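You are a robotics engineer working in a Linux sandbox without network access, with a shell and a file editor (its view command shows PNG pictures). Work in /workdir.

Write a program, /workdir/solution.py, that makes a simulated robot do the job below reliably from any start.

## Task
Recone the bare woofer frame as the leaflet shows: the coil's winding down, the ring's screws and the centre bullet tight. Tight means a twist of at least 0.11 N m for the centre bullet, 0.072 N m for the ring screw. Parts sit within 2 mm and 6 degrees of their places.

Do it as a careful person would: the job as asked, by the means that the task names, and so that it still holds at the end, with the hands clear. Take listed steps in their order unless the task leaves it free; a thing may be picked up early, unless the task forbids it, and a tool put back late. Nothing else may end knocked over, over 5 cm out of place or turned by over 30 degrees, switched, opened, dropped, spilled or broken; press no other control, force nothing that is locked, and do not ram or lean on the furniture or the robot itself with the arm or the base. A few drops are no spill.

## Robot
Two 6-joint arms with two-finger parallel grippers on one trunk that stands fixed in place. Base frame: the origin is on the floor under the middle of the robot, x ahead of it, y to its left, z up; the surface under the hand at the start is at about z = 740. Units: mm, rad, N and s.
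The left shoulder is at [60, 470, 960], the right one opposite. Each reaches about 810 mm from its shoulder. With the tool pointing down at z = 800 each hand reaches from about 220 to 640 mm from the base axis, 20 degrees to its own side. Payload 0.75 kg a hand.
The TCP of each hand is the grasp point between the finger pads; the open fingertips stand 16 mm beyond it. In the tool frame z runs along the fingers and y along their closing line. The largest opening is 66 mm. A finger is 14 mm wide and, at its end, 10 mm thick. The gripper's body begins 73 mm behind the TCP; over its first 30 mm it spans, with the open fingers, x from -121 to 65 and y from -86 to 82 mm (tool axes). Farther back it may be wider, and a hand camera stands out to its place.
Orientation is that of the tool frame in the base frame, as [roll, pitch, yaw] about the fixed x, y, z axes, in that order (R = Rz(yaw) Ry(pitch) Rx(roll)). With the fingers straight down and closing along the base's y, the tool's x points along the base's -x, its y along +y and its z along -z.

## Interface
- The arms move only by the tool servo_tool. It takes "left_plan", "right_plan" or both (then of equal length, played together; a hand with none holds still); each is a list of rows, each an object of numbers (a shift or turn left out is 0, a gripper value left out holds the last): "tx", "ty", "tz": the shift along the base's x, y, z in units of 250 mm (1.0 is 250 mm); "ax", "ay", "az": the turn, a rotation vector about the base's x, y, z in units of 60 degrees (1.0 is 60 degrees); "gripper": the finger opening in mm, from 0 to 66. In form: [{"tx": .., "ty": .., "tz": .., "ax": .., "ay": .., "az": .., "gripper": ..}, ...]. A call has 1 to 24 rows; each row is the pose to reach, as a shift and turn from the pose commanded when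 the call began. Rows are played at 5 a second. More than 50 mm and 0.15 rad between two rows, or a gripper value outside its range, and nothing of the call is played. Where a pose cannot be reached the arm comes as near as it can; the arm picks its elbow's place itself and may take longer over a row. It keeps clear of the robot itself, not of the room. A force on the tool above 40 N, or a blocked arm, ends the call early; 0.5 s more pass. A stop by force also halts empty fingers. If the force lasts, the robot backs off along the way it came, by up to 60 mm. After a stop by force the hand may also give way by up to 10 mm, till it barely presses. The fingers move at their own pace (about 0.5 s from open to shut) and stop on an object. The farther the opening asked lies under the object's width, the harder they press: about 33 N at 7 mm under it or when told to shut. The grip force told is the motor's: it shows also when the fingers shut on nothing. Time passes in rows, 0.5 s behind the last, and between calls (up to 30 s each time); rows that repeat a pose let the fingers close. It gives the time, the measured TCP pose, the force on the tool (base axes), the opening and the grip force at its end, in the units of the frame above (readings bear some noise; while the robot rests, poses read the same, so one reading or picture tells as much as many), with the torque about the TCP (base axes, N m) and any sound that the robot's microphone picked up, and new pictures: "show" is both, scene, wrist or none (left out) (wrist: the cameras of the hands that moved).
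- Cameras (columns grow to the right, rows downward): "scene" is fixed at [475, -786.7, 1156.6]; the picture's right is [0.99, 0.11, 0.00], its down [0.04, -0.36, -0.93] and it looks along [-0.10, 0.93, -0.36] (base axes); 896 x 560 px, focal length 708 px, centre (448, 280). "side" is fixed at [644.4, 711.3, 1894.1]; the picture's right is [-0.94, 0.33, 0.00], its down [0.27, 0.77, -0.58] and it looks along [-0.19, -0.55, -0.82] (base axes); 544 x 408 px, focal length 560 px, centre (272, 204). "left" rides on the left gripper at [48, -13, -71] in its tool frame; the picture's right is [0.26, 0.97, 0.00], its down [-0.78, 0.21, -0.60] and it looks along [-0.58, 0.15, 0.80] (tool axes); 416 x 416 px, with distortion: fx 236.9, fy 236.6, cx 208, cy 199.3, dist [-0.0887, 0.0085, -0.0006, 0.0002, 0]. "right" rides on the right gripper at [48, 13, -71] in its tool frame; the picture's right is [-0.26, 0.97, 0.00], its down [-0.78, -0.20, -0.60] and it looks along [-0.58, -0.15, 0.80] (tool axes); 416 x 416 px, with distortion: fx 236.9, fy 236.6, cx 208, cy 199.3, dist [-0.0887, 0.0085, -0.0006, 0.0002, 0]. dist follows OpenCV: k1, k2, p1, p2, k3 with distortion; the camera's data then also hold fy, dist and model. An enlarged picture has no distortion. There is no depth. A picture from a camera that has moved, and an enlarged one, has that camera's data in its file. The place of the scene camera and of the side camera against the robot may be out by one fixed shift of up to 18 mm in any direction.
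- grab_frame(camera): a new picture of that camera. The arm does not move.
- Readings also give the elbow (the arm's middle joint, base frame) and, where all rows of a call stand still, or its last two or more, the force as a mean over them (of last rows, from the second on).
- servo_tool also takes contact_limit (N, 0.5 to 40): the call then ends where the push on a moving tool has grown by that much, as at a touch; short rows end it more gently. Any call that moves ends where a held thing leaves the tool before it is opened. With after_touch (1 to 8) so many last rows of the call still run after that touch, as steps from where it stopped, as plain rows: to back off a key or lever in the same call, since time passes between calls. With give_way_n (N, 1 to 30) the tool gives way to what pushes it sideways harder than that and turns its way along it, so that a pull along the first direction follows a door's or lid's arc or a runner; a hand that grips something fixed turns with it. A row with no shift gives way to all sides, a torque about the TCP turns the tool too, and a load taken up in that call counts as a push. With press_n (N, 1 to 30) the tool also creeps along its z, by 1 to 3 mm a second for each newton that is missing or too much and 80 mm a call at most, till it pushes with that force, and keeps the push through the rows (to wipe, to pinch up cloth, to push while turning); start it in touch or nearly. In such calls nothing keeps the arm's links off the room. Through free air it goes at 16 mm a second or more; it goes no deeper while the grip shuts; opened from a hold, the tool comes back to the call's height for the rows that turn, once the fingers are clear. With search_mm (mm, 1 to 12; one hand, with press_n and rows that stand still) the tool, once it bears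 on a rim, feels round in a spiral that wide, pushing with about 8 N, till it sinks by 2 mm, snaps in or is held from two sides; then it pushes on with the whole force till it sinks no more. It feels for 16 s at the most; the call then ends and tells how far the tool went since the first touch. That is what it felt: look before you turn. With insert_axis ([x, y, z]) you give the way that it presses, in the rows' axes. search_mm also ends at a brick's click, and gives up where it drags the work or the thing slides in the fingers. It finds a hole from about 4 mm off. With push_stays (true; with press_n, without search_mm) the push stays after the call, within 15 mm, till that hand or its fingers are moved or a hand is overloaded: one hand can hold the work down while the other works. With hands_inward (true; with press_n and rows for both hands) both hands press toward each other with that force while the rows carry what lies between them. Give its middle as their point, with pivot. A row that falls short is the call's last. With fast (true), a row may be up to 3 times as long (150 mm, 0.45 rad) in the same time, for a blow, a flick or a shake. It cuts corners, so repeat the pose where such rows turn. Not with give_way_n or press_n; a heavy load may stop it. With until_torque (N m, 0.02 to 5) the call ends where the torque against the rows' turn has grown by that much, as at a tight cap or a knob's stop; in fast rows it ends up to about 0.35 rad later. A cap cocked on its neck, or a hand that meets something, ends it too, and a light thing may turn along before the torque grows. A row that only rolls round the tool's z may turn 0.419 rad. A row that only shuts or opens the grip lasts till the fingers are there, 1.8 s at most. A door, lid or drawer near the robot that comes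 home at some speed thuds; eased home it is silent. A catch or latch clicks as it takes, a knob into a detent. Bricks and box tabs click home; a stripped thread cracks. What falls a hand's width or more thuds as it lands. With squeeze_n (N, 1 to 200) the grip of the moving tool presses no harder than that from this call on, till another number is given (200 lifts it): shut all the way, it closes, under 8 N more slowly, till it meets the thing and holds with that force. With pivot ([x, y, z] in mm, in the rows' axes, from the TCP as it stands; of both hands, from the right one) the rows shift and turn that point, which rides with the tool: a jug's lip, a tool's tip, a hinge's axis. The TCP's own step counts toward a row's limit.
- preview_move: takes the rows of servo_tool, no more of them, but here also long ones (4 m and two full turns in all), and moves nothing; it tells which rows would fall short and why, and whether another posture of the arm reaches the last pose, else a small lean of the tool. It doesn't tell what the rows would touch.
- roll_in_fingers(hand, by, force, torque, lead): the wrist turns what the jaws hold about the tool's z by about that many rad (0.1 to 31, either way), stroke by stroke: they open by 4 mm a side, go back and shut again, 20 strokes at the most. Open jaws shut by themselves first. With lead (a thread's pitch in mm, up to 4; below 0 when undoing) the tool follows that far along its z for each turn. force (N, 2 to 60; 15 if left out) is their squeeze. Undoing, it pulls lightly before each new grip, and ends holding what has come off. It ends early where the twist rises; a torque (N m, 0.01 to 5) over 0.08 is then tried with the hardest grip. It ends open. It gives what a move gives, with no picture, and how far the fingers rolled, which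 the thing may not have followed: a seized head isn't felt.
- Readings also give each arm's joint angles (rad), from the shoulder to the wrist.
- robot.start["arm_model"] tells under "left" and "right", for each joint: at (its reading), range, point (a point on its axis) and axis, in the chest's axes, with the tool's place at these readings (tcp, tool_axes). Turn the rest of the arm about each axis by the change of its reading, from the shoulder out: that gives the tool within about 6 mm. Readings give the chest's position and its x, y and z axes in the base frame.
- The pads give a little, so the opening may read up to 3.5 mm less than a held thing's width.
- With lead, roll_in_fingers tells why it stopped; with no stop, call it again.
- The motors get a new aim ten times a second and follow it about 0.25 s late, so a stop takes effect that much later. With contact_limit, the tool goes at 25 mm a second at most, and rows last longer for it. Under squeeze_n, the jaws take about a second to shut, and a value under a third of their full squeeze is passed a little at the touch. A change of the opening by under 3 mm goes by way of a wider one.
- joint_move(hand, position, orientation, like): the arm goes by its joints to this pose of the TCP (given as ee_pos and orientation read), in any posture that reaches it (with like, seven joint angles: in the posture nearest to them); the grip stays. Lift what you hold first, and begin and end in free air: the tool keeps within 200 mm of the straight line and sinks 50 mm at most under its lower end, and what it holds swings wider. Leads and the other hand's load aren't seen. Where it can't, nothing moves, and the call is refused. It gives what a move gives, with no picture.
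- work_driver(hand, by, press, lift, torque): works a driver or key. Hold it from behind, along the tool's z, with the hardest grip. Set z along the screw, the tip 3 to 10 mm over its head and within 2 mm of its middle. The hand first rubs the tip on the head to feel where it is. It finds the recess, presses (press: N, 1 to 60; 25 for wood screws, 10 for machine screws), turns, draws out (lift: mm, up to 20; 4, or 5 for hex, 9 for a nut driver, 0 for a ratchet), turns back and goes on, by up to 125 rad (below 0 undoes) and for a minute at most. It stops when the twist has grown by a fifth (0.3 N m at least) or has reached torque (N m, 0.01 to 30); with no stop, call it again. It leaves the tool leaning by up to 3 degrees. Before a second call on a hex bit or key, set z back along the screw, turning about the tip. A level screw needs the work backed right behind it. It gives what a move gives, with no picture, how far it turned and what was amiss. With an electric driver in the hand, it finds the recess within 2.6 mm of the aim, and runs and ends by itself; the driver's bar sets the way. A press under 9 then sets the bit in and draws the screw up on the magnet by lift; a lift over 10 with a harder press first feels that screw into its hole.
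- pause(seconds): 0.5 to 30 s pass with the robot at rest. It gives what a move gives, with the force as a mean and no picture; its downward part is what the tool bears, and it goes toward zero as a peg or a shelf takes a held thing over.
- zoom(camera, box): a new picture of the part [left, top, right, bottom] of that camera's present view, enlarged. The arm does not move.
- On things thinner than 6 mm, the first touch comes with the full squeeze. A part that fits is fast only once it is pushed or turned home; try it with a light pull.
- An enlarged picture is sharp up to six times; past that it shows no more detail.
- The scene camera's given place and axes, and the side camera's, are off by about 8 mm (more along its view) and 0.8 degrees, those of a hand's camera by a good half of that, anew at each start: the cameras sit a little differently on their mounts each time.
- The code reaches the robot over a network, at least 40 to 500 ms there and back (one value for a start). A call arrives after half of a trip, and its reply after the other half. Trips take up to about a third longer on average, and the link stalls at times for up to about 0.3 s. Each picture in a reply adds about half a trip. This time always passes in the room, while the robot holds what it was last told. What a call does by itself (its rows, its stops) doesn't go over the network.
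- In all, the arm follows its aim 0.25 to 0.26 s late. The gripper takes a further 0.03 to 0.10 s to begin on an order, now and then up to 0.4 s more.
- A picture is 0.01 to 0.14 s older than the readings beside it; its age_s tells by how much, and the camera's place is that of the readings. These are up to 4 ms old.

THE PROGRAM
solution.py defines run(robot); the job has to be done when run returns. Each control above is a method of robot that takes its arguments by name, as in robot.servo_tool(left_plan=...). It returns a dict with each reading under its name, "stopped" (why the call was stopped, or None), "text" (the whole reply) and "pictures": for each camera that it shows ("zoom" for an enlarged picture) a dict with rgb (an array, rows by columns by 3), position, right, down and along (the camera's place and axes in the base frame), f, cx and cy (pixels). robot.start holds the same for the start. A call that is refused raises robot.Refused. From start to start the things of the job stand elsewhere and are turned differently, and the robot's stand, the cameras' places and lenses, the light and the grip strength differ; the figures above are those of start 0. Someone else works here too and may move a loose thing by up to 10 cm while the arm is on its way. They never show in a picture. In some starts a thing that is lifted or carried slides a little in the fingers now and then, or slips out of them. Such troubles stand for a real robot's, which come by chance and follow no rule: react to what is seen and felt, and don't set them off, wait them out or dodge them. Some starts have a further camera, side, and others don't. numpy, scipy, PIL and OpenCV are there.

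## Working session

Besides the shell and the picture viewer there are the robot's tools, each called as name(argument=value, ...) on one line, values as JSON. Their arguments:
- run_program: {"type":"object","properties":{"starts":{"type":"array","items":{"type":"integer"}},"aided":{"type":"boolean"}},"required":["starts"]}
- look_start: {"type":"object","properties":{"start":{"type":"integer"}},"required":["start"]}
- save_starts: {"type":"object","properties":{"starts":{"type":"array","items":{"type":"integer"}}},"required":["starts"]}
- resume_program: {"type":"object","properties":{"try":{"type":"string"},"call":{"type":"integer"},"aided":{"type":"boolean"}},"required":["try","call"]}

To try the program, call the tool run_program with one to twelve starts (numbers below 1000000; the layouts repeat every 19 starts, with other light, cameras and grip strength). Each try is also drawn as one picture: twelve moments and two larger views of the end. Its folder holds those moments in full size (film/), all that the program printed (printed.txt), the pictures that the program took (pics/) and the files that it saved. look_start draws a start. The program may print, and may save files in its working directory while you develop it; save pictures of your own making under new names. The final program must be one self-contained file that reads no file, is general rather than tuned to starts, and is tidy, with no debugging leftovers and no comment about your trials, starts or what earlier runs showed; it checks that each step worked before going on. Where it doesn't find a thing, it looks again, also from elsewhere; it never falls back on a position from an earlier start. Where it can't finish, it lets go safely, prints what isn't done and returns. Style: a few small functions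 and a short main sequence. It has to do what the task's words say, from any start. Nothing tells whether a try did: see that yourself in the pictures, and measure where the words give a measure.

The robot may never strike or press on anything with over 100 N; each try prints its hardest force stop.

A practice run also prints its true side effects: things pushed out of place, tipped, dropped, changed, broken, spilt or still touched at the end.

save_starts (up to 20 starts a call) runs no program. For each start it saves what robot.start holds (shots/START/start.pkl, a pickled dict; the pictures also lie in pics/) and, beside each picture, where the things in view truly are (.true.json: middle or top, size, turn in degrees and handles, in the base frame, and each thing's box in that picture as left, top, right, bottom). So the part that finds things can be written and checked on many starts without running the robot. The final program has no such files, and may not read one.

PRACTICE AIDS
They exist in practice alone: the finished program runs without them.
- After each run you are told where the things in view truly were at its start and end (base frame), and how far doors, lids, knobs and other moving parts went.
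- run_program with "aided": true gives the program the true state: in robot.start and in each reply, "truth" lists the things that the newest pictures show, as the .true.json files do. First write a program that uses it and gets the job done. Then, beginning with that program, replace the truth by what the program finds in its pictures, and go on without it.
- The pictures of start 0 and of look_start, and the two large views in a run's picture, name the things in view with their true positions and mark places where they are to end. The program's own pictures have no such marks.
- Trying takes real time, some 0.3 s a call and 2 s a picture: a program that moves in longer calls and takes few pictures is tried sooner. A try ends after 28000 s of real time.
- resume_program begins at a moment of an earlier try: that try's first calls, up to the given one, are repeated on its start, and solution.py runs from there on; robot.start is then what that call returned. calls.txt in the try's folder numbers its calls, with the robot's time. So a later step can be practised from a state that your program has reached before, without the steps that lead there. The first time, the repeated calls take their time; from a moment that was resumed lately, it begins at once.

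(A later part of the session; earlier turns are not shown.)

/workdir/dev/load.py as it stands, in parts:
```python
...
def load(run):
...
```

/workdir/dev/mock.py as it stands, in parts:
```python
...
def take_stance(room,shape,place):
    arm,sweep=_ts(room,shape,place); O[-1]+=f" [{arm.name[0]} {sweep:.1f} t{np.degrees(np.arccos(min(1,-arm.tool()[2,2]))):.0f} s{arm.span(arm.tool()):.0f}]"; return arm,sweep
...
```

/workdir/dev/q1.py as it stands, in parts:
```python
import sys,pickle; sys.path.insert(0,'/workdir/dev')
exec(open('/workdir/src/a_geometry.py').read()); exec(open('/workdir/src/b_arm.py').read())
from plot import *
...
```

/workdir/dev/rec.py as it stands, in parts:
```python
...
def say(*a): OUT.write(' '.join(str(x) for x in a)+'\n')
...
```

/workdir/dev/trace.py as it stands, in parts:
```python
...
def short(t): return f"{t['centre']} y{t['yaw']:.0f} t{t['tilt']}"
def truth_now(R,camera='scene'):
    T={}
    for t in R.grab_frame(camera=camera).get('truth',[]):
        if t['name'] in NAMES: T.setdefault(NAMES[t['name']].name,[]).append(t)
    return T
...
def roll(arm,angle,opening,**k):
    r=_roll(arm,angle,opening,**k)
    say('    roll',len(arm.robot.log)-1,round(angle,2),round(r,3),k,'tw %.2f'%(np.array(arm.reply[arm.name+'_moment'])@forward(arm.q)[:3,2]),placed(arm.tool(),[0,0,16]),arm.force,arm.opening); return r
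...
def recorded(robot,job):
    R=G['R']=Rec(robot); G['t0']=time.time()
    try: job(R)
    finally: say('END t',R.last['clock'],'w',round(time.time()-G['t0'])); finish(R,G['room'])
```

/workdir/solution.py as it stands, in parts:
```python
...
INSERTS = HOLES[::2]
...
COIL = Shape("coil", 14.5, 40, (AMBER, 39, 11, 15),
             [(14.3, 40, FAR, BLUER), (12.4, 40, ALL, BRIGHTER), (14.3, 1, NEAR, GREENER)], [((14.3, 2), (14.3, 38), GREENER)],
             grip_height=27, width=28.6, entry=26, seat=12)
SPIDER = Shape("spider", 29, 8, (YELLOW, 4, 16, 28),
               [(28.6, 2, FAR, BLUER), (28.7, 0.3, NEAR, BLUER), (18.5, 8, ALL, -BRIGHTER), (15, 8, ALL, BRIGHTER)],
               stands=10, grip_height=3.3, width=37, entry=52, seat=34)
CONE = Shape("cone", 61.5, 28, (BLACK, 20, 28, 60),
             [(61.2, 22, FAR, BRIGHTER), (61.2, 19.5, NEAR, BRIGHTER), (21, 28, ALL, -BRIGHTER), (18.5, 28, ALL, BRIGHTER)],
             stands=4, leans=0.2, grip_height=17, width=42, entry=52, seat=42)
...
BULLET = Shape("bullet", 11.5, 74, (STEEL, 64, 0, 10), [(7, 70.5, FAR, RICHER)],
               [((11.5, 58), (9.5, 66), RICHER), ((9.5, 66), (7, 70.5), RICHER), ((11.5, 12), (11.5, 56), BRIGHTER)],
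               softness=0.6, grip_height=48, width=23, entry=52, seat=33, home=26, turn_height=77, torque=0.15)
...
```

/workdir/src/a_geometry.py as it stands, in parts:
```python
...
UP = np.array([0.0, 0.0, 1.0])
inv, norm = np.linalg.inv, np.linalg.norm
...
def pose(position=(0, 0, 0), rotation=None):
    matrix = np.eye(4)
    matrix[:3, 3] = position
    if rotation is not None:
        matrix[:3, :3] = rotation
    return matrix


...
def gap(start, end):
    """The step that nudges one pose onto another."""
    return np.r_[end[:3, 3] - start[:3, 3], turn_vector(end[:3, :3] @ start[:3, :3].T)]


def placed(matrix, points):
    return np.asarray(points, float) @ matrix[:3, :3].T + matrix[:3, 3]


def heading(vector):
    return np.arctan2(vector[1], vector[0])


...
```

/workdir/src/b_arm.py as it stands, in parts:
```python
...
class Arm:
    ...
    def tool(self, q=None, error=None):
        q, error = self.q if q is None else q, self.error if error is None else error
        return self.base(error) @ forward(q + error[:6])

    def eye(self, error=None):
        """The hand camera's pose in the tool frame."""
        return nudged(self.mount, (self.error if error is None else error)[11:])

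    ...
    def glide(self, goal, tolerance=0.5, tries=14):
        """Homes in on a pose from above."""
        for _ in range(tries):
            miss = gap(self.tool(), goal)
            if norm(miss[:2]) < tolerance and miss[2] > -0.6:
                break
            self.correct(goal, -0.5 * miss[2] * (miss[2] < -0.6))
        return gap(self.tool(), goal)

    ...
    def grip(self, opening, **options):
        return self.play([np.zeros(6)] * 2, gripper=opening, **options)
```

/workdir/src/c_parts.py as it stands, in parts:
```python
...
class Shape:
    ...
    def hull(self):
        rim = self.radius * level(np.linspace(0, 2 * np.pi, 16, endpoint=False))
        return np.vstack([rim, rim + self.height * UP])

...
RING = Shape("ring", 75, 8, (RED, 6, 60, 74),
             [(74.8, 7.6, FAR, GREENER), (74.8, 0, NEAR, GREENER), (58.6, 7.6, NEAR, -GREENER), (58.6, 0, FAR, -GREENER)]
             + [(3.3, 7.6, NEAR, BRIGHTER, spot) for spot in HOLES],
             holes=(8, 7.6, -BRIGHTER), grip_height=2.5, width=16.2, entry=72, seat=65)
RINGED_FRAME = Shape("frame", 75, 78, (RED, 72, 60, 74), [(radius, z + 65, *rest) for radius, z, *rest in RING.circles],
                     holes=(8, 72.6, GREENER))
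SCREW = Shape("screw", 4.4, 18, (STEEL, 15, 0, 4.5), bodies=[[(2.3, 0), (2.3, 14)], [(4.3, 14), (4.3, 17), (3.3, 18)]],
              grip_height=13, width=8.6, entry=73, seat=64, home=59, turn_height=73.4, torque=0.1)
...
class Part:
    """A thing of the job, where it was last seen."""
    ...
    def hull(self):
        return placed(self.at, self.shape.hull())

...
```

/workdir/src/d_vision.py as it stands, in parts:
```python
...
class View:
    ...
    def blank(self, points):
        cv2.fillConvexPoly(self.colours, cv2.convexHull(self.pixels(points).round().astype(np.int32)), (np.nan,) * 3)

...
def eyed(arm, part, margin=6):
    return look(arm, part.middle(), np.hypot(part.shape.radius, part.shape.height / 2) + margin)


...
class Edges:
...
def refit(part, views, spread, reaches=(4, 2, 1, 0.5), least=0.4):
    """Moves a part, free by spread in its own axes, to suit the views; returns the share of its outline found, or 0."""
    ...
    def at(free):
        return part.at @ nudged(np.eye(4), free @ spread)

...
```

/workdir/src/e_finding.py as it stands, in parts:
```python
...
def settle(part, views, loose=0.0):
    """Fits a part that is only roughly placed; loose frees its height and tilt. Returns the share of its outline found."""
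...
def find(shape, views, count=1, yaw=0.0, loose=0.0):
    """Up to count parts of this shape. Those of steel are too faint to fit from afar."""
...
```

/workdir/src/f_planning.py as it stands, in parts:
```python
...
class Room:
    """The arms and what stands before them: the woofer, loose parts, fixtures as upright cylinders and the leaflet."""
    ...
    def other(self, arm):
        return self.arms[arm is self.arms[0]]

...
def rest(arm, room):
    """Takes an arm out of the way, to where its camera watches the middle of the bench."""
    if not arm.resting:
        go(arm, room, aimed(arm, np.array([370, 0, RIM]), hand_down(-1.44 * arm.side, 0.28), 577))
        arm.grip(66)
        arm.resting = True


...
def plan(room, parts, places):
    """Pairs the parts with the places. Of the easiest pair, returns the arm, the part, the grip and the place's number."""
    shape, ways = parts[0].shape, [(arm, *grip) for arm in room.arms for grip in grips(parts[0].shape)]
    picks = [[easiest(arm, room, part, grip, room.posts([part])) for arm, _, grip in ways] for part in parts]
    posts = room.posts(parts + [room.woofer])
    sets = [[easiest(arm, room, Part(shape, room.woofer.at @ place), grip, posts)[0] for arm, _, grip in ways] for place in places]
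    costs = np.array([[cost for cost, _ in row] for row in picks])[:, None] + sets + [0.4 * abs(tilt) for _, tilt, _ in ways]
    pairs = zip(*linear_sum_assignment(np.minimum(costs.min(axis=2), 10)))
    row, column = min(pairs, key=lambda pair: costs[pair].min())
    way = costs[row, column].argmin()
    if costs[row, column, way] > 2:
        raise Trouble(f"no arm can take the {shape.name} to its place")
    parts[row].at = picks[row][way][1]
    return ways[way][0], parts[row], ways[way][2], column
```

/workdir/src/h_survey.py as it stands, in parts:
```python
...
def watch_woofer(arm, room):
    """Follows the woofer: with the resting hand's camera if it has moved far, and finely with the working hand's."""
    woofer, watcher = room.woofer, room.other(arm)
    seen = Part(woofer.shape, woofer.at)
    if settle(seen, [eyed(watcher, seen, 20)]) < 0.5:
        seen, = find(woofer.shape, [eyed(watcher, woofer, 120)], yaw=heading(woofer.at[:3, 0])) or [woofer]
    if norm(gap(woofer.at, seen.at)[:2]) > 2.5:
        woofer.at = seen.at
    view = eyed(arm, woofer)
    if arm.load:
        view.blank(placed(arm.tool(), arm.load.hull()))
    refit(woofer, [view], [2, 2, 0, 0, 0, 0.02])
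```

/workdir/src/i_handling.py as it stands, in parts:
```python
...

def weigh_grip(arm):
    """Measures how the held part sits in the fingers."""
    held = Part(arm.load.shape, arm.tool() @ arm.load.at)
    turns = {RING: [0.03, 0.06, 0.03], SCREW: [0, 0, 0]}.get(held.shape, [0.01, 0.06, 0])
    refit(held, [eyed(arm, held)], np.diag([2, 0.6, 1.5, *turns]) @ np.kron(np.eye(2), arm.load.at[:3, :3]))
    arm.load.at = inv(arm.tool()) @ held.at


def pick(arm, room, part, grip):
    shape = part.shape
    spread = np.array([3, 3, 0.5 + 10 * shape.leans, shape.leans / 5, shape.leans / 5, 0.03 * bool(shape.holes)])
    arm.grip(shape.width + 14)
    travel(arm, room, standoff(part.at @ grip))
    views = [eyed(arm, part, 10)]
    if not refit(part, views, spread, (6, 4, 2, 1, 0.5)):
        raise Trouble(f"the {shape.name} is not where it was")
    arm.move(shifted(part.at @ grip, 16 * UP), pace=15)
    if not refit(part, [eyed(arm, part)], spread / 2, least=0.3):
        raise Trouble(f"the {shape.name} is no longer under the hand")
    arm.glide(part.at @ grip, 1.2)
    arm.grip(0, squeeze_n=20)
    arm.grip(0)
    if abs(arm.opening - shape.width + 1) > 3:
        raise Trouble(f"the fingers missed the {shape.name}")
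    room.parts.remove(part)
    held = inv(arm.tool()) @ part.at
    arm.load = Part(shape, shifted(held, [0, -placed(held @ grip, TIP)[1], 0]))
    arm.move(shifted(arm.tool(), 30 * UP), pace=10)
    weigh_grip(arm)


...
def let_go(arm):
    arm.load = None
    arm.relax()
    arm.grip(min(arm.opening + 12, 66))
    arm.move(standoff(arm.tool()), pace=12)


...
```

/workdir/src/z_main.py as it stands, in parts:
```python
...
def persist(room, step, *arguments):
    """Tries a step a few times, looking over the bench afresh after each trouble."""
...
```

```bash
cd /workdir; cat build.sh dev/rec.py dev/aid.py dev/trace.py dev/e16.py dev/lib.py dev/show.py dev/mock.py dev/q24.py dev/q30.py
```

```text
#!/bin/bash
# build.sh: final program;  build.sh dev/eN.py: program + recorder + experiment
cd /workdir; if [ -n "$1" ]; then cat src/*.py dev/rec.py dev/aid.py dev/trace.py "$@" > solution.py; else cat src/*.py > solution.py; fi; python3 -m py_compile solution.py
import pickle, time, sys, os
np.set_printoptions(precision=2,suppress=True,linewidth=200)
class Rec:
    def __init__(s,robot):
        s.r=robot; s.log=[('start',{},s.strip(robot.start))]; s.start=robot.start; s.Refused=robot.Refused; s.last=dict(robot.start)
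    def strip(s,r):
        d=dict(r)
        if 'pictures' in d: d['pictures']={c:{k:v for k,v in p.items() if k!='rgb'} for c,p in d['pictures'].items()}
        return d
    def __getattr__(s,n):
        def f(**k):
            t=time.time(); r=getattr(s.r,n)(**k); s.log.append((n,k,dict(s.strip(r),wall=(t,time.time(),time.process_time())))); s.last.update(r); return r
        return f
OUT=open('out.txt','w',buffering=1); TAGS=[]; G={}
def say(*a): OUT.write(' '.join(str(x) for x in a)+'\n')
def finish(R,room):
    pickle.dump(R.log,open('log.pkl','wb')); pickle.dump(TAGS,open('tags.pkl','wb'))
    pickle.dump(([a.error for a in room.arms],room.woofer.at if room.woofer else None),open('cal.pkl','wb'))
NAMES={'bare woofer frame':FRAME,'voice coil':COIL,'spider ring':SPIDER,'paper cone':CONE,'clamp ring':RING,'ring screw':SCREW,'centre bullet':BULLET}
def true_things(T):
    parts=[];fixtures=[];frame=None;leaflet=([0],[900])
    for t in T:
        c=np.array(t['centre'],float)
        if t['name'] in NAMES:
            sh=NAMES[t['name']]; p=Part(sh,pose(c-[0,0,sh.height/2],about_z(np.radians(t['yaw']+(45 if sh is FRAME else 0))))); p.tilt=t.get('tilt',0)
            if sh is FRAME: frame=p
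            else: parts.append(p)
        if t['name']=='electric cross screwdriver':
            x,y=c[:2]; y-=44; fixtures=[(x, y + 44, 32, 967), (x, y - 43, 20, 938)] + [(x, y + along, 38, 798) for along in np.linspace(-70, 70, 5)]
        if t['name']=='leaflet':
            d=level(np.radians(t['yaw'])); n=level(np.radians(t['yaw']-90)); e=[c+n*t['size'][1]/2+s*210*d for s in(1,-1)]
            leaflet=([e[0][1]-41,e[0][1]-40,e[1][1]+40,e[1][1]+41],[900,e[0][0],e[1][0],900])
    return frame,parts,fixtures,leaflet
def true_of(R,shape):
    return [t for t in R.last.get('truth',[]) if NAMES.get(t['name']) is shape or (shape is RINGED_FRAME and NAMES.get(t['name']) is FRAME)]
def short(t): return f"{t['centre']} y{t['yaw']:.0f} t{t['tilt']}"
def truth_now(R,camera='scene'):
    T={}
    for t in R.grab_frame(camera=camera).get('truth',[]):
        if t['name'] in NAMES: T.setdefault(NAMES[t['name']].name,[]).append(t)
    return T
_refit=refit
def refit(part,views,spread,reaches=(4,2,1,.5),least=.4):
    was=part.at; q=_refit(part,views,spread,reaches,least); g=gap(was,part.at); who=sys._getframe(1).f_code.co_name
    if who=='settle': who=sys._getframe(2).f_code.co_name+'/s'
    if least>.1 and not who.startswith('sight'):
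        T=true_of(views[0].arm.robot,part.shape) if not who.startswith('find') else []
        t=min(T,key=lambda t:norm(t['centre']-part.middle())) if T else None
        say('  fit',who,part.shape.name,[v.call for v in views][-2:],g[:3],np.degrees(g[3:]).round(1),round(q,2),'at',part.middle().round(1),*(['true',short(t)] if t else []))
        if not who.startswith('find'):
            for v in views: TAGS.append((f'{who} {part.shape.name}{"+" if part.shape is RINGED_FRAME else ""} {q:.2f}',v.call,part.at))
    return q
_vi=View.__init__
def _init(s,arm,*a,**k): _vi(s,arm,*a,**k); s.call=len(arm.robot.log)-1
View.__init__=_init
_c=Arm.correct
def _correct(a,goal,sink,*p,**k):
    r=_c(a,goal,sink,*p,**k); g=gap(goal,a.tool()); say('      c',sys._getframe(1).f_code.co_name[0],len(a.robot.log)-1,g[:3],round(np.degrees(norm(g[3:])),1),a.force); return r
Arm.correct=_correct
_n=Arm.note
def _note(a,r):
    _n(a,r); x=[l for l in r.get('text','').split('\n') if not l.startswith(('left_','right_','clock','chest','left joints','right joints','stops so','truth'))]
    if x and hasattr(a,'mount'): say('    !!',len(a.robot.log)-1,[l[:150] for l in x])
    return r
Arm.note=_note
_g=Arm.grip
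def _grip(a,o,**k):
    r=_g(a,o,**k)
    if o==0: say('    grip',len(a.robot.log)-1,a.opening,r[a.name+'_finger_force'])
    return r
Arm.grip=_grip
def traced(name,show):
    f=globals()[name]
    def g(*a,**k):
        R=G['R']; say('>',name,len(R.log),'t',R.last['clock'],'w',round(time.time()-G['t0']),'cpu',round(time.process_time()),*[x.name for x in a if isinstance(x,(Shape,Arm))])
        try: r=f(*a,**k)
        except Trouble as t: say('< TROUBLE',name,t); raise
        if show: say('<',name,show(r,*a))
        return r
    globals()[name]=g
traced('plan',lambda r,*a:f"{r[0].name} {r[1].middle().round()} tilt {np.degrees(np.arccos(-r[2][2,2])):.0f} span {r[0].span(r[1].at@r[2]):.0f} place {r[3]}")
traced('lower',lambda r,*a:round(r,2))
traced('survey',lambda r,room:[(p.shape.name,p.middle().round().tolist()) for p in room.parts]+[np.round(room.fixtures[:1]).tolist(),room.leaflet[1].min()])
traced('calibrate',lambda r,room,*a:[np.round([np.median(abs(e.misses(room.woofer.at,a.error))) for e in a.sightings],1).tolist() for a in room.arms])
traced('take_stance',lambda r,*a:f"{r[0].name} sweep {r[1]:.1f} span {r[0].span(r[0].tool()):.0f} tilt {np.degrees(np.arccos(min(1,-r[0].tool()[2,2]))):.0f}")
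for _name in('pick','insert','tighten','check_seated','put_back','find_frame'): traced(_name,None)
_roll=roll
def roll(arm,angle,opening,**k):
    r=_roll(arm,angle,opening,**k)
    say('    roll',len(arm.robot.log)-1,round(angle,2),round(r,3),k,'tw %.2f'%(np.array(arm.reply[arm.name+'_moment'])@forward(arm.q)[:3,2]),placed(arm.tool(),[0,0,16]),arm.force,arm.opening); return r
_ri=Room.__init__
def _rinit(s,r): G['room']=s; _ri(s,r)
Room.__init__=_rinit
def recorded(robot,job):
    R=G['R']=Rec(robot); G['t0']=time.time()
    try: job(R)
    finally: say('END t',R.last['clock'],'w',round(time.time()-G['t0'])); finish(R,G['room'])
def turn_test(room,shape,place):
    arm,sweep=take_stance(room,shape,place); R=G['R']; start=arm.q[5]; total=0
    def state():
        T=truth_now(R,room.other(arm).name); near=[t for t in T.get(shape.name,[]) if t['centre'][2]>790]
        say('STATE',round(total,1),[short(t) for t in near+T.get('frame',[])])
    def stroke(angle,T,shut=True,**k):
        nonlocal total
        if shut: arm.grip(0,squeeze_n=200)
        r=roll(arm,angle,0 if shut else shape.width+10,until_torque=T,**k); st=arm.reply['stopped']; total+=r*shut
        roll(arm,start-arm.q[5],shape.width+10); state(); return r,st
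    state()
    for T in(.03,.06): stroke(sweep,T,False)
    quick=0
    for i in range(22):
        r,st=stroke(sweep,(.06,.09,.12)[i%3] if total<28 and shape is SCREW else .06)
        quick=quick+1 if st and r<.8 else 0
        if quick>=2 and total>20: break
    for T in(.08,.1,.12,.15,.2,.3): stroke(.8,T)
    if shape is BULLET:
        for T in(.12,.15,.2,.3): stroke(.8,T,press_n=10)
    stroke(.8,.1); let_go(arm)
def job(R):
    room=Room(R); persist(room,prepare)
    mount(room,RING,np.zeros((1,3)))
    for shape,spots in((BULLET,np.zeros((1,3))),(SCREW,INSERTS)):
        places=[pose(spot+shape.seat*UP) for spot in spots]
        if shape is BULLET: BULLET.entry=38
        turn_test(room,shape,places[persist(room,fit_part,shape,places)])
    for arm in room.arms: rest(arm,room)
def run(robot): recorded(robot,job)
# offline use of the library
import sys,pickle,glob,json; sys.path.insert(0,'/workdir/dev'); sys.path.insert(0,'/workdir')
for f in sorted(glob.glob('/workdir/src/[a-y]_*.py'))+['/workdir/dev/aid.py']: exec(compile(open(f).read(),f,'exec'))
from load import load
from mont import mont
np.set_printoptions(precision=2,suppress=True,linewidth=200)
SH={s.name:s for s in(FRAME,COIL,SPIDER,CONE,RING,SCREW,BULLET)}; SH['frame+']=RINGED_FRAME
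class Fake:
    def __init__(s,log):
        s.start=dict(log[0][2]); s.start['pictures']={c:dict(p,rgb=np.zeros((416,416,3),np.uint8)) for c,p in s.start['pictures'].items()}
    def zoom(s,**k): return {'pictures':{'zoom':s.next}}
def truth(log,name): return [t for t in log[0][2]['truth'] if name in t['name']]
def draw(v,shape=None,at=None,k=2,edges=True):
    im=cv2.resize(v.rgb,None,fx=k,fy=k,interpolation=cv2.INTER_CUBIC); m=cv2.resize(np.isnan(v.colours[...,0]).astype(np.uint8),None,fx=k,fy=k)
    cv2.drawContours(im,cv2.findContours(m,0,1)[0],-1,(255,0,255),1)
    if shape is not None:
        P,_,_=shape.outline((inv(at)@v.camera())[:3,3])
        for u in v.pixels(placed(at,P)): cv2.circle(im,tuple(np.round((u+.5)*k-.5).astype(int).tolist()),1,(0,255,255),-1)
        if edges:
            for u in Edges(v,shape,at,.5).found: cv2.circle(im,tuple(np.round((u+.5)*k-.5).astype(int).tolist()),1,(255,0,0),-1)
    return im
class Views(dict):
    def __missing__(s,c):
        p=s.P[c]; p['rgb']=np.array(Image.open(p['file']).convert('RGB')); s.R.next=p; a=s.arms[p['cam']]; a.note(p['read']); v=View(a,[0]*4); v.call=c; v.opening=a.opening; v.read=p['read']; v.file=p['file']; s[c]=v; return v
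from PIL import Image
def session(run):
    run=run if '/' in run else '/workdir/runs/'+run
    log,P=load(run); R=Fake(log); arms={n:Arm(R,n) for n in('left','right')}; err,F=pickle.load(open(run+'/cal.pkl','rb'))
    arms['left'].error,arms['right'].error=err
    V=Views(); V.R=R; V.arms=arms; V.P={p['call']:p for p in P if p['cam'] in arms and 'dist' not in p}
    try: tags=pickle.load(open(run+'/tags.pkl','rb'))
    except Exception: tags=[]
    return log,arms,F,V,tags
# show.py run[,run] [substring ...] : montage of tagged views with outlines
exec(open('/workdir/dev/lib.py').read())
ims=[]
for run in sys.argv[1].split(','):
    log,arms,F,V,tags=session(run); seen=0
    for t,c,at in tags:
        if len(sys.argv)>2 and not any(k in t or k==str(c) for k in sys.argv[2:]): continue
        seen+=1
        if seen>20//len(sys.argv[1].split(',')): break
        im=draw(V[c],SH[t.split()[1]] if at is not None else None,at,1); cv2.putText(im,f'{run[9:]} {t} {c}',(3,14),0,.5,(255,255,0)); ims.append(im)
mont(ims[:20],'v/a.png',5 if len(ims)>12 else 4,380 if len(ims)>12 else 416)
# kinematic dry run of the whole program with vision replaced by the truth
import sys,pickle,glob,time
for f in sorted(glob.glob('/workdir/src/*.py'))+['/workdir/dev/aid.py']: exec(compile(open(f).read(),f,'exec'))
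np.set_printoptions(precision=2,suppress=True,linewidth=200)
LAY=pickle.load(open('/workdir/dev/layouts.pkl','rb'))
class Mock:
    Refused=KeyError
    def __init__(s,k):
        s.start=pickle.load(open(f'/workdir/shots/{k}/start.pkl','rb')); s.r=dict(s.start); s.clock=0; s.calls=0; s.worst=(0,''); s.span=0; s.turned=0
        s.T={n:pose(s.r[n+'_ee_pos'],Rotation.from_euler('xyz',s.r[n+'_orientation']).as_matrix()) for n in('left','right')}
        for n in s.T: s.r[n+'_wrist_force']=[0,0,0]; s.r[n+'_moment']=np.zeros(3)
        s.frame,s.parts,s.fix,s.leaf=true_things(LAY[k])
    def out(s,stopped=None):
        for n,T in s.T.items(): s.r[n+'_ee_pos']=T[:3,3].copy(); s.r[n+'_orientation']=Rotation.from_matrix(T[:3,:3]).as_euler('xyz')
        s.calls+=1; return dict(s.r,stopped=stopped)
    def joint_move(s,**k): return s.out()
    def servo_tool(s,**k):
        n='left' if 'left_plan' in k else 'right'; rows=k[n+'_plan']; assert 0<len(rows)<=24; T0=P=s.T[n]; s.clock+=.2*len(rows)+.8; a=[a for a in ROOM.arms if a.name==n][0]
        if 'until_torque' in k and s.turned>39: return s.out('torque')
        for r in rows:
            T=nudged(T0,np.array([r[x] for x in('tx','ty','tz','ax','ay','az')])*ROW_UNITS); g=gap(P,T)
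            pure=norm(np.cross(g[3:],P[:3,2]))<1e-3 and norm(g[:3])<1e-6
            assert norm(g[:3])<=50 and norm(g[3:])<=(.419 if pure else .15),(g,sys._getframe(2).f_code.co_name); P=T
            if 'until_torque' in k: s.turned+=norm(g[3:])
            if 'gripper' in r: s.r[n+'_gripper_width']=r['gripper'] or WIDTH[0]-.7
            s.span=max(s.span,a.span(T))
            if r is rows[-1] or len(rows)>3:
                posts=np.array(s.fix+[p.post() for p in s.parts if p is not CUR[0] and p.at is not None]+([s.frame.post()] if norm(T[:2,3]-s.frame.at[:2,3])>110 or T[2,3]>880 else []))
                pts=hand_points(a,T,s.r[n+'_gripper_width']); keep=ROOM.leaflet; ROOM.leaflet=s.leaf
                c=ROOM.crowding(pts,posts,10); ROOM.leaflet=keep
                if c>s.worst[0]: s.worst=(round(c,2),CUR[0] and CUR[0].shape.name,[f.f_code.co_name for f in(sys._getframe(3),sys._getframe(4))],T[:3,3].round())
        s.T[n]=P; return s.out()
class View:
    def __init__(s,arm,box): s.arm=arm; arm.robot.clock+=.5
    def blank(s,p): pass
def refit(part,*a,**k): return 1.
settle=refit
def sight(arm,room): pass
def adjust(*a): pass
_cal=calibrate
def calibrate(room,n,d):
    try: _cal(room,n,d)
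    except Trouble as t: assert 'agree' in str(t),t
def find(shape,views,count=1,**k): return [Part(FRAME,R.frame.at)] if shape is FRAME else [p for p in R.parts if p.shape is shape][:count]
def find_drivers(v): return R.fix
def find_leaflet(v): return R.leaf
WIDTH=[0];CUR=[None]
_room=Room.__init__
def _ri(s,r):
    global ROOM; ROOM=s; _room(s,r)
Room.__init__=_ri
_plan=plan
def plan(room,parts,places):
    arm,part,grip,w=_plan(room,parts,places); WIDTH[0]=part.shape.width; CUR[0]=part; R.turned=0
    c=easiest(arm,room,part,grip,room.posts([part]))[0]; c2=easiest(arm,room,Part(part.shape,room.woofer.at@places[w]),grip,room.posts(parts+[room.woofer]))[0]
    O.append(f"{part.shape.name[:3]} {arm.name[0]} t{np.degrees(np.arccos(-grip[2,2])):.0f} {c:.1f}+{c2:.1f}"); return arm,part,grip,w
_pick=pick
def pick(arm,room,part,grip): _pick(arm,room,part,grip); R.parts.remove(part)
_ts=take_stance
def take_stance(room,shape,place):
    arm,sweep=_ts(room,shape,place); O[-1]+=f" [{arm.name[0]} {sweep:.1f} t{np.degrees(np.arccos(min(1,-arm.tool()[2,2]))):.0f} s{arm.span(arm.tool()):.0f}]"; return arm,sweep
for k in map(int,sys.argv[1:]):
    R=Mock(k); O=[]; t0=time.time(); CUR[0]=None; run(R)
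    print(k,' | '.join(O),'\n    sim',round(R.clock),'calls',R.calls,'span',round(R.span),'worst',R.worst,'cpu',round(time.time()-t0),flush=True)
exec(open('/workdir/dev/sv.py').read())
NM={FRAME:'woofer',CONE:'cone',SPIDER:'spider',RING:'clamp',COIL:'coil',BULLET:'bullet',SCREW:'ring screw'}
for s in sys.argv[1:]:
    arms,F,views,TT=dataset(s); t0=time.time(); o=s
    d=[t for t in TT if t['name'].startswith('electric')][0]['c']; D=find_drivers(views); o+=f' drv {(D[0][:2]-d[:2]).round()}'; y,x=find_leaflet(views); k=(x<900)&(abs(y)<380); o+=f' leaf {x[k].min():.0f} y {y[k].min():.0f} {y[k].max():.0f}' if k.any() else ''
    for sh in NM:
        tr=[t for t in TT if NM[sh] in t['name']]; P=find(sh,views,len(tr)+(sh is SCREW)); o+=f' | {sh.name}'
        for p in P:
            t=min(tr,key=lambda t:norm(t['c']-p.middle())); o+=f' {norm(t["c"]-p.middle()):.1f}'
            if sh is CONE: o+=f' t{np.degrees(np.arccos(min(1,p.at[2,2]))):.0f}/{t["tilt"]}'
            if sh.holes: o+=f' y{wrapped(np.degrees(heading(p.at[:3,0]))-t["yaw"]-45*(sh is FRAME),360/sh.holes[0]):.1f}'
            if sh not in(RING,SCREW):
                for v in views: v.blank(p.hull())
    print(o,round(time.time()-t0,1))
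exec(open('/workdir/dev/lib.py').read())
D=[]
for run in('011_start10','016_start1','017_start1'):
    log,arms,F,V,tags=session(run); print(run,[(t[0],t[1]) for t in tags if 'screw' in t[0]])
    for t,c,*at in tags:
        if 'screw' not in t: continue
        if run[:3]=='011':
            T=[np.r_[x['centre'][:2],740] for x in truth(log,'ring screw')]; p=min(T,key=lambda p:norm(V[c].pixels(p)-208)); D.append((V[c],pose(p)))
        elif at[0] is not None: D.append((V[c],pose(at[0][:3,3] if at[0][2,3]>745 else np.r_[at[0][:2,3],740])))
SCREW.bodies=[[(4.4,14),(4.4,17),(3.6,18)],[(2.4,0),(2.4,14)]]
P=[Part(SCREW,at) for v,at in D]
def fitall(reaches):
    return [refit(p,[v],[3,3,0,0,0,0] if p.at[2,3]<745 else [2,2,0,.1,.1,0],reaches,least=0) for p,(v,_) in zip(P,D)]
print(np.round(fitall((6,3,1,.5)),2))
def body(x): return [[(x[2],x[3]),(x[2],x[4]),(x[5],x[6])],[(x[0]-.4,0),(x[0],x[1]),(x[0],14)]]
x=np.array([2.4,.5,4.4,14,17,3.6,18.])
def score():
    s=0
    for p,(v,_) in zip(P,D):
        e=Edges(v,SCREW,p.at,.6); s+=np.sum(np.exp(-(e.misses(p.at)*e.pixel*e.blur/.15)**2))/max(e.visible,1)
    return s/len(P)
for step in(.4,.2,.1,.1):
    for _ in range(2):
        for i in(0,1,2,3,4,5,6):
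            S=[]
            for d in(0,-step,step):
                y=x.copy(); y[i]+=d; SCREW.bodies=body(y); S.append((score(),tuple(y)))
            x=np.array(max(S)[1])
    SCREW.bodies=body(x); q=fitall((1,.5)); print(x,round(score(),2),np.round(q,2))
print([(gap(at,p.at)*[1,1,1,57,57,57])[[0,1,3,4]].round(1).tolist() for p,(v,at) in zip(P,D)])
mont([draw(v,SCREW,p.at,2)[208:-208,208:-208] for i,(p,(v,_)) in enumerate(zip(P,D))][:20],'v/a.png',5,400)
```

View /workdir/start0/pics/000_scene.png

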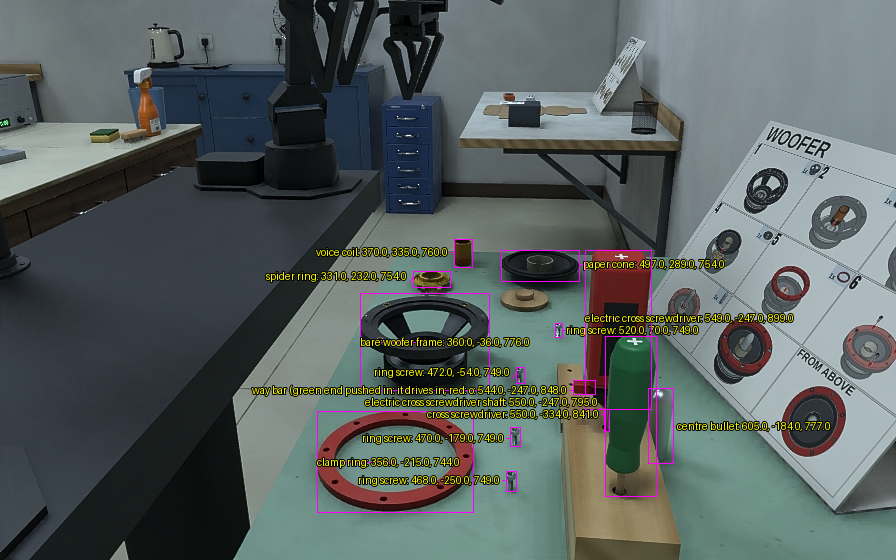

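```bash
cd /workdir; python3 - <<'E'
import re
def sub(f,a,b):
    s=open(f).read(); assert a in s,(f,a); open(f,'w').write(s.replace(a,b))
sub('src/c_parts.py','bodies=[[(2.3, 0), (2.3, 14)], [(4.3, 14), (4.3, 17), (3.3, 18)]],','bodies=[[(4.4, 13.9), (4.4, 17.4), (3.6, 18)], [(2, 0), (2.4, 0.4), (2.4, 14)]],')
sub('src/c_parts.py','grip_height=2.5, width=16.2','grip_height=1.5, width=16.2')
sub('src/i_handling.py','''def weigh_grip(arm):
    """Measures how the held part sits in the fingers."""
    held = Part(arm.load.shape, arm.tool() @ arm.load.at)
    turns = {RING: [0.03, 0.06, 0.03], SCREW: [0, 0, 0]}.get(held.shape, [0.01, 0.06, 0])
    refit(held, [eyed(arm, held)], np.diag([2, 0.6, 1.5, *turns]) @ np.kron(np.eye(2), arm.load.at[:3, :3]))
''','''def gauge_grip(arm, *others):
    """Measures how the held part sits in the fingers, with the help of other arms' cameras if any are given."""
    held = Part(arm.load.shape, arm.tool() @ arm.load.at)
    spread = {RING: [2, 0.6, 1.5, 0.03, 0.06, 0.03], SCREW: [1, 0.6, 0, 0.02, 0.06, 0]}.get(held.shape, [2, 0.6, 1.5, 0.01, 0.06, 0])
    reaches = (1.5, 1, 0.5) if held.shape is SCREW else (4, 2, 1, 0.5)
    refit(held, [eyed(viewer, held) for viewer in (arm, *others)], np.diag(spread) @ np.kron(np.eye(2), arm.load.at[:3, :3]), reaches)
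''')
sub('src/i_handling.py','[3, 3, 0.5 + 10 * shape.leans,','[3, 3, 12 * shape.leans,')
sub('src/i_handling.py','''    arm.grip(0, squeeze_n=20)
    arm.grip(0)
''','''    arm.grip(0, squeeze_n=20)
    arm.grip(0, squeeze_n=200 if shape is RING else 20)
''')
sub('src/i_handling.py','''pace=10)
    weigh_grip(arm)
''','''pace=10)
    gauge_grip(arm)
''')
sub('src/i_handling.py','''        weigh_grip(arm)
''','''        gauge_grip(arm, *[room.other(arm)] * (shape is RING))
''')
sub('src/h_survey.py','''    if settle(seen, [eyed(watcher, seen, 20)]) < 0.5:
        seen, = find(woofer.shape, [eyed(watcher, woofer, 120)], yaw=heading(woofer.at[:3, 0])) or [woofer]
    if norm(gap(woofer.at, seen.at)[:2]) > 2.5:
        woofer.at = seen.at
    view = eyed(arm, woofer)
    if arm.load:
        view.blank(placed(arm.tool(), arm.load.hull()))
    refit(woofer, [view], [2, 2, 0, 0, 0, 0.02])
''','''    views = [eyed(watcher, woofer, 20), eyed(arm, woofer)]
    for view in views * bool(arm.load):
        view.blank(placed(arm.tool(), arm.load.hull()))
    if settle(seen, views[:1]) < 0.5:
        seen, = find(woofer.shape, [eyed(watcher, woofer, 120)], yaw=heading(woofer.at[:3, 0])) or [woofer]
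    if norm(gap(woofer.at, seen.at)[:2]) > 1.5:
        woofer.at = seen.at
    refit(woofer, views, [2, 2, 0, 0, 0, 0.02], (1.5, 1, 0.5))
''')
sub('src/b_arm.py','''        for _ in range(tries):
            miss = gap(self.tool(), goal)
            if norm(miss[:2]) < tolerance and miss[2] > -0.6:''','''        for count in range(tries):
            miss = gap(self.tool(), goal)
            if norm(miss[:2]) < tolerance + 0.1 * max(0, count - 6) and miss[2] > -0.6:''')
sub('src/f_planning.py','[0.4 * abs(tilt) for _, tilt, _ in ways]','[(1.2 if shape is RING else 0.4) * abs(tilt) for _, tilt, _ in ways]')
E
cat dev/sv.py; ls runs | tail -20; time python3 dev/q24.py 0 3 5 8 11
```

```text
exec(open('/workdir/dev/lib.py').read())
import os,time
def dataset(s,run='024'):
    f=f'/tmp/sv_{run}_{s}.pkl'
    log,arms,F,V,tags=session(f'/workdir/runs/{run}_start{s}'); T=truth(log,'woofer')[0]
    W=F@inv(pose(T['centre'][:2]+[740],about_z(heading(F[:3,0])+wrapped(np.radians(T['yaw']+45)-heading(F[:3,0]),np.pi/2))))
    TT=[dict(t,c=placed(W,t['centre'])) for t in log[0][2]['truth']]
    return arms,F,[V[c] for t,c,at in tags if t=='station'],TT
019_start1
020_start1
021_start1
022_start1
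023_start1
024_start0
024_start1
024_start11
024_start14
024_start15
024_start17
024_start2
024_start3
024_start4
024_start5
024_start6
024_start8
025_start10
025_start2
025_start7
0 drv [ 1. -5.] leaf 646 y -89 196 | frame 0.5 y0.2 | cone 3.4 t1/0 | spider 1.7 | ring 1.3 y-0.3 | coil 2.9 | bullet 4.0 | screw 2.0 2.5 1.9 2.5 319.5 3.8
3 drv [1. 1.] leaf 570 y -314 379 | frame 0.4 y-0.7 | cone 1.2 t1/0 | spider 0.3 | ring 1.3 y-1.1 | coil 0.5 | bullet 2.8 | screw 0.9 0.5 1.0 2.2 118.7 3.7
5 drv [1. 3.] leaf 618 y 44 379 | frame 0.5 y0.3 | cone 1.0 t1/0 | spider 0.6 | ring 0.7 y0.7 | coil 0.5 | bullet 2.8 | screw 0.2 1.3 0.8 0.8 489.3 3.8
8 drv [-2. -2.] leaf 570 y -230 379 | frame 0.6 y-0.3 | cone 0.5 t12/13 | spider 0.9 | ring 0.6 y-0.1 | coil 1.3 | bullet 0.2 | screw 1.0 0.5 1.3 1.3 4.0
11 drv [-0.  1.] leaf 578 y -218 280 | frame 0.5 y-0.1 | cone 1.5 t4/4 | spider 0.4 | ring 0.5 y-0.1 | coil 0.6 | bullet 2.3 | screw 0.8 1.7 1.7 0.9 432.8 4.0
real	0m20.897s
user	0m20.810s
sys	0m1.016s
```

```bash
cd /workdir; cat > dev/e17.py <<'E'
def turn_test(room,shape,place):
    arm,sweep=take_stance(room,shape,place); R=G['R']; start=arm.q[5]; total=0
    def state():
        T=truth_now(R,room.other(arm).name); near=[t for t in T.get(shape.name,[]) if t['centre'][2]>790]
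        say('STATE',round(total,1),[short(t) for t in near+T.get('frame',[])])
    def stroke(angle,T,shut=True,**k):
        nonlocal total
        if shut: arm.grip(0,squeeze_n=200)
        r=roll(arm,angle,0 if shut else shape.width+10,until_torque=T,**k); st=arm.reply['stopped']; total+=r*shut
        roll(arm,start-arm.q[5],shape.width+10); state(); return r,st
    state()
    for T in(.03,.06): stroke(sweep,T,False)
    quick=0
    for i in range(20):
        r,st=stroke(sweep,(.06,.09,.12)[i%3] if total<28 and shape is SCREW else .06)
        quick=quick+1 if st and r<.8 else 0
        if quick>=2 and total>(20 if shape is SCREW else 10): break
    for T in(.08,.1,.12,.15,.2,.3): stroke(.8,T)
    if shape is BULLET:
        for T in(.12,.15,.2,.3): stroke(.8,T,press_n=10)
    stroke(.8,.1); let_go(arm)
def job(R):
    k=int(os.getcwd().split('start')[-1]) if 'start' in os.getcwd() else None
    if k is None:
        T=[t for t in R.start['truth'] if t['name']=='bare woofer frame'][0]['centre']; L=pickle.load(open('/workdir/dev/layouts.pkl','rb'))
        k=min(range(19),key=lambda k:norm(np.array([t for t in L[k] if t['name']=='bare woofer frame'][0]['centre'])-T))
    seq=[RING,SCREW] if k in(1,2,5,7) else [COIL,BULLET] if k in(10,6,8) else [COIL,SPIDER,CONE,RING]
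    room=Room(R); say('layout',k,[s.name for s in seq])
    try:
        persist(room,prepare)
        for shape in seq:
            places=[pose(spot+shape.seat*UP) for spot in (INSERTS if shape is SCREW else np.zeros((1,3)))]
            place=places[persist(room,fit_part,shape,places)]
            if shape.torque: turn_test(room,shape,place)
    except Trouble as t: say('STOP',t)
    for arm in room.arms: rest(arm,room)
def run(robot): recorded(robot,job)
E
./build.sh dev/e17.py
```

```text
(no output)
```

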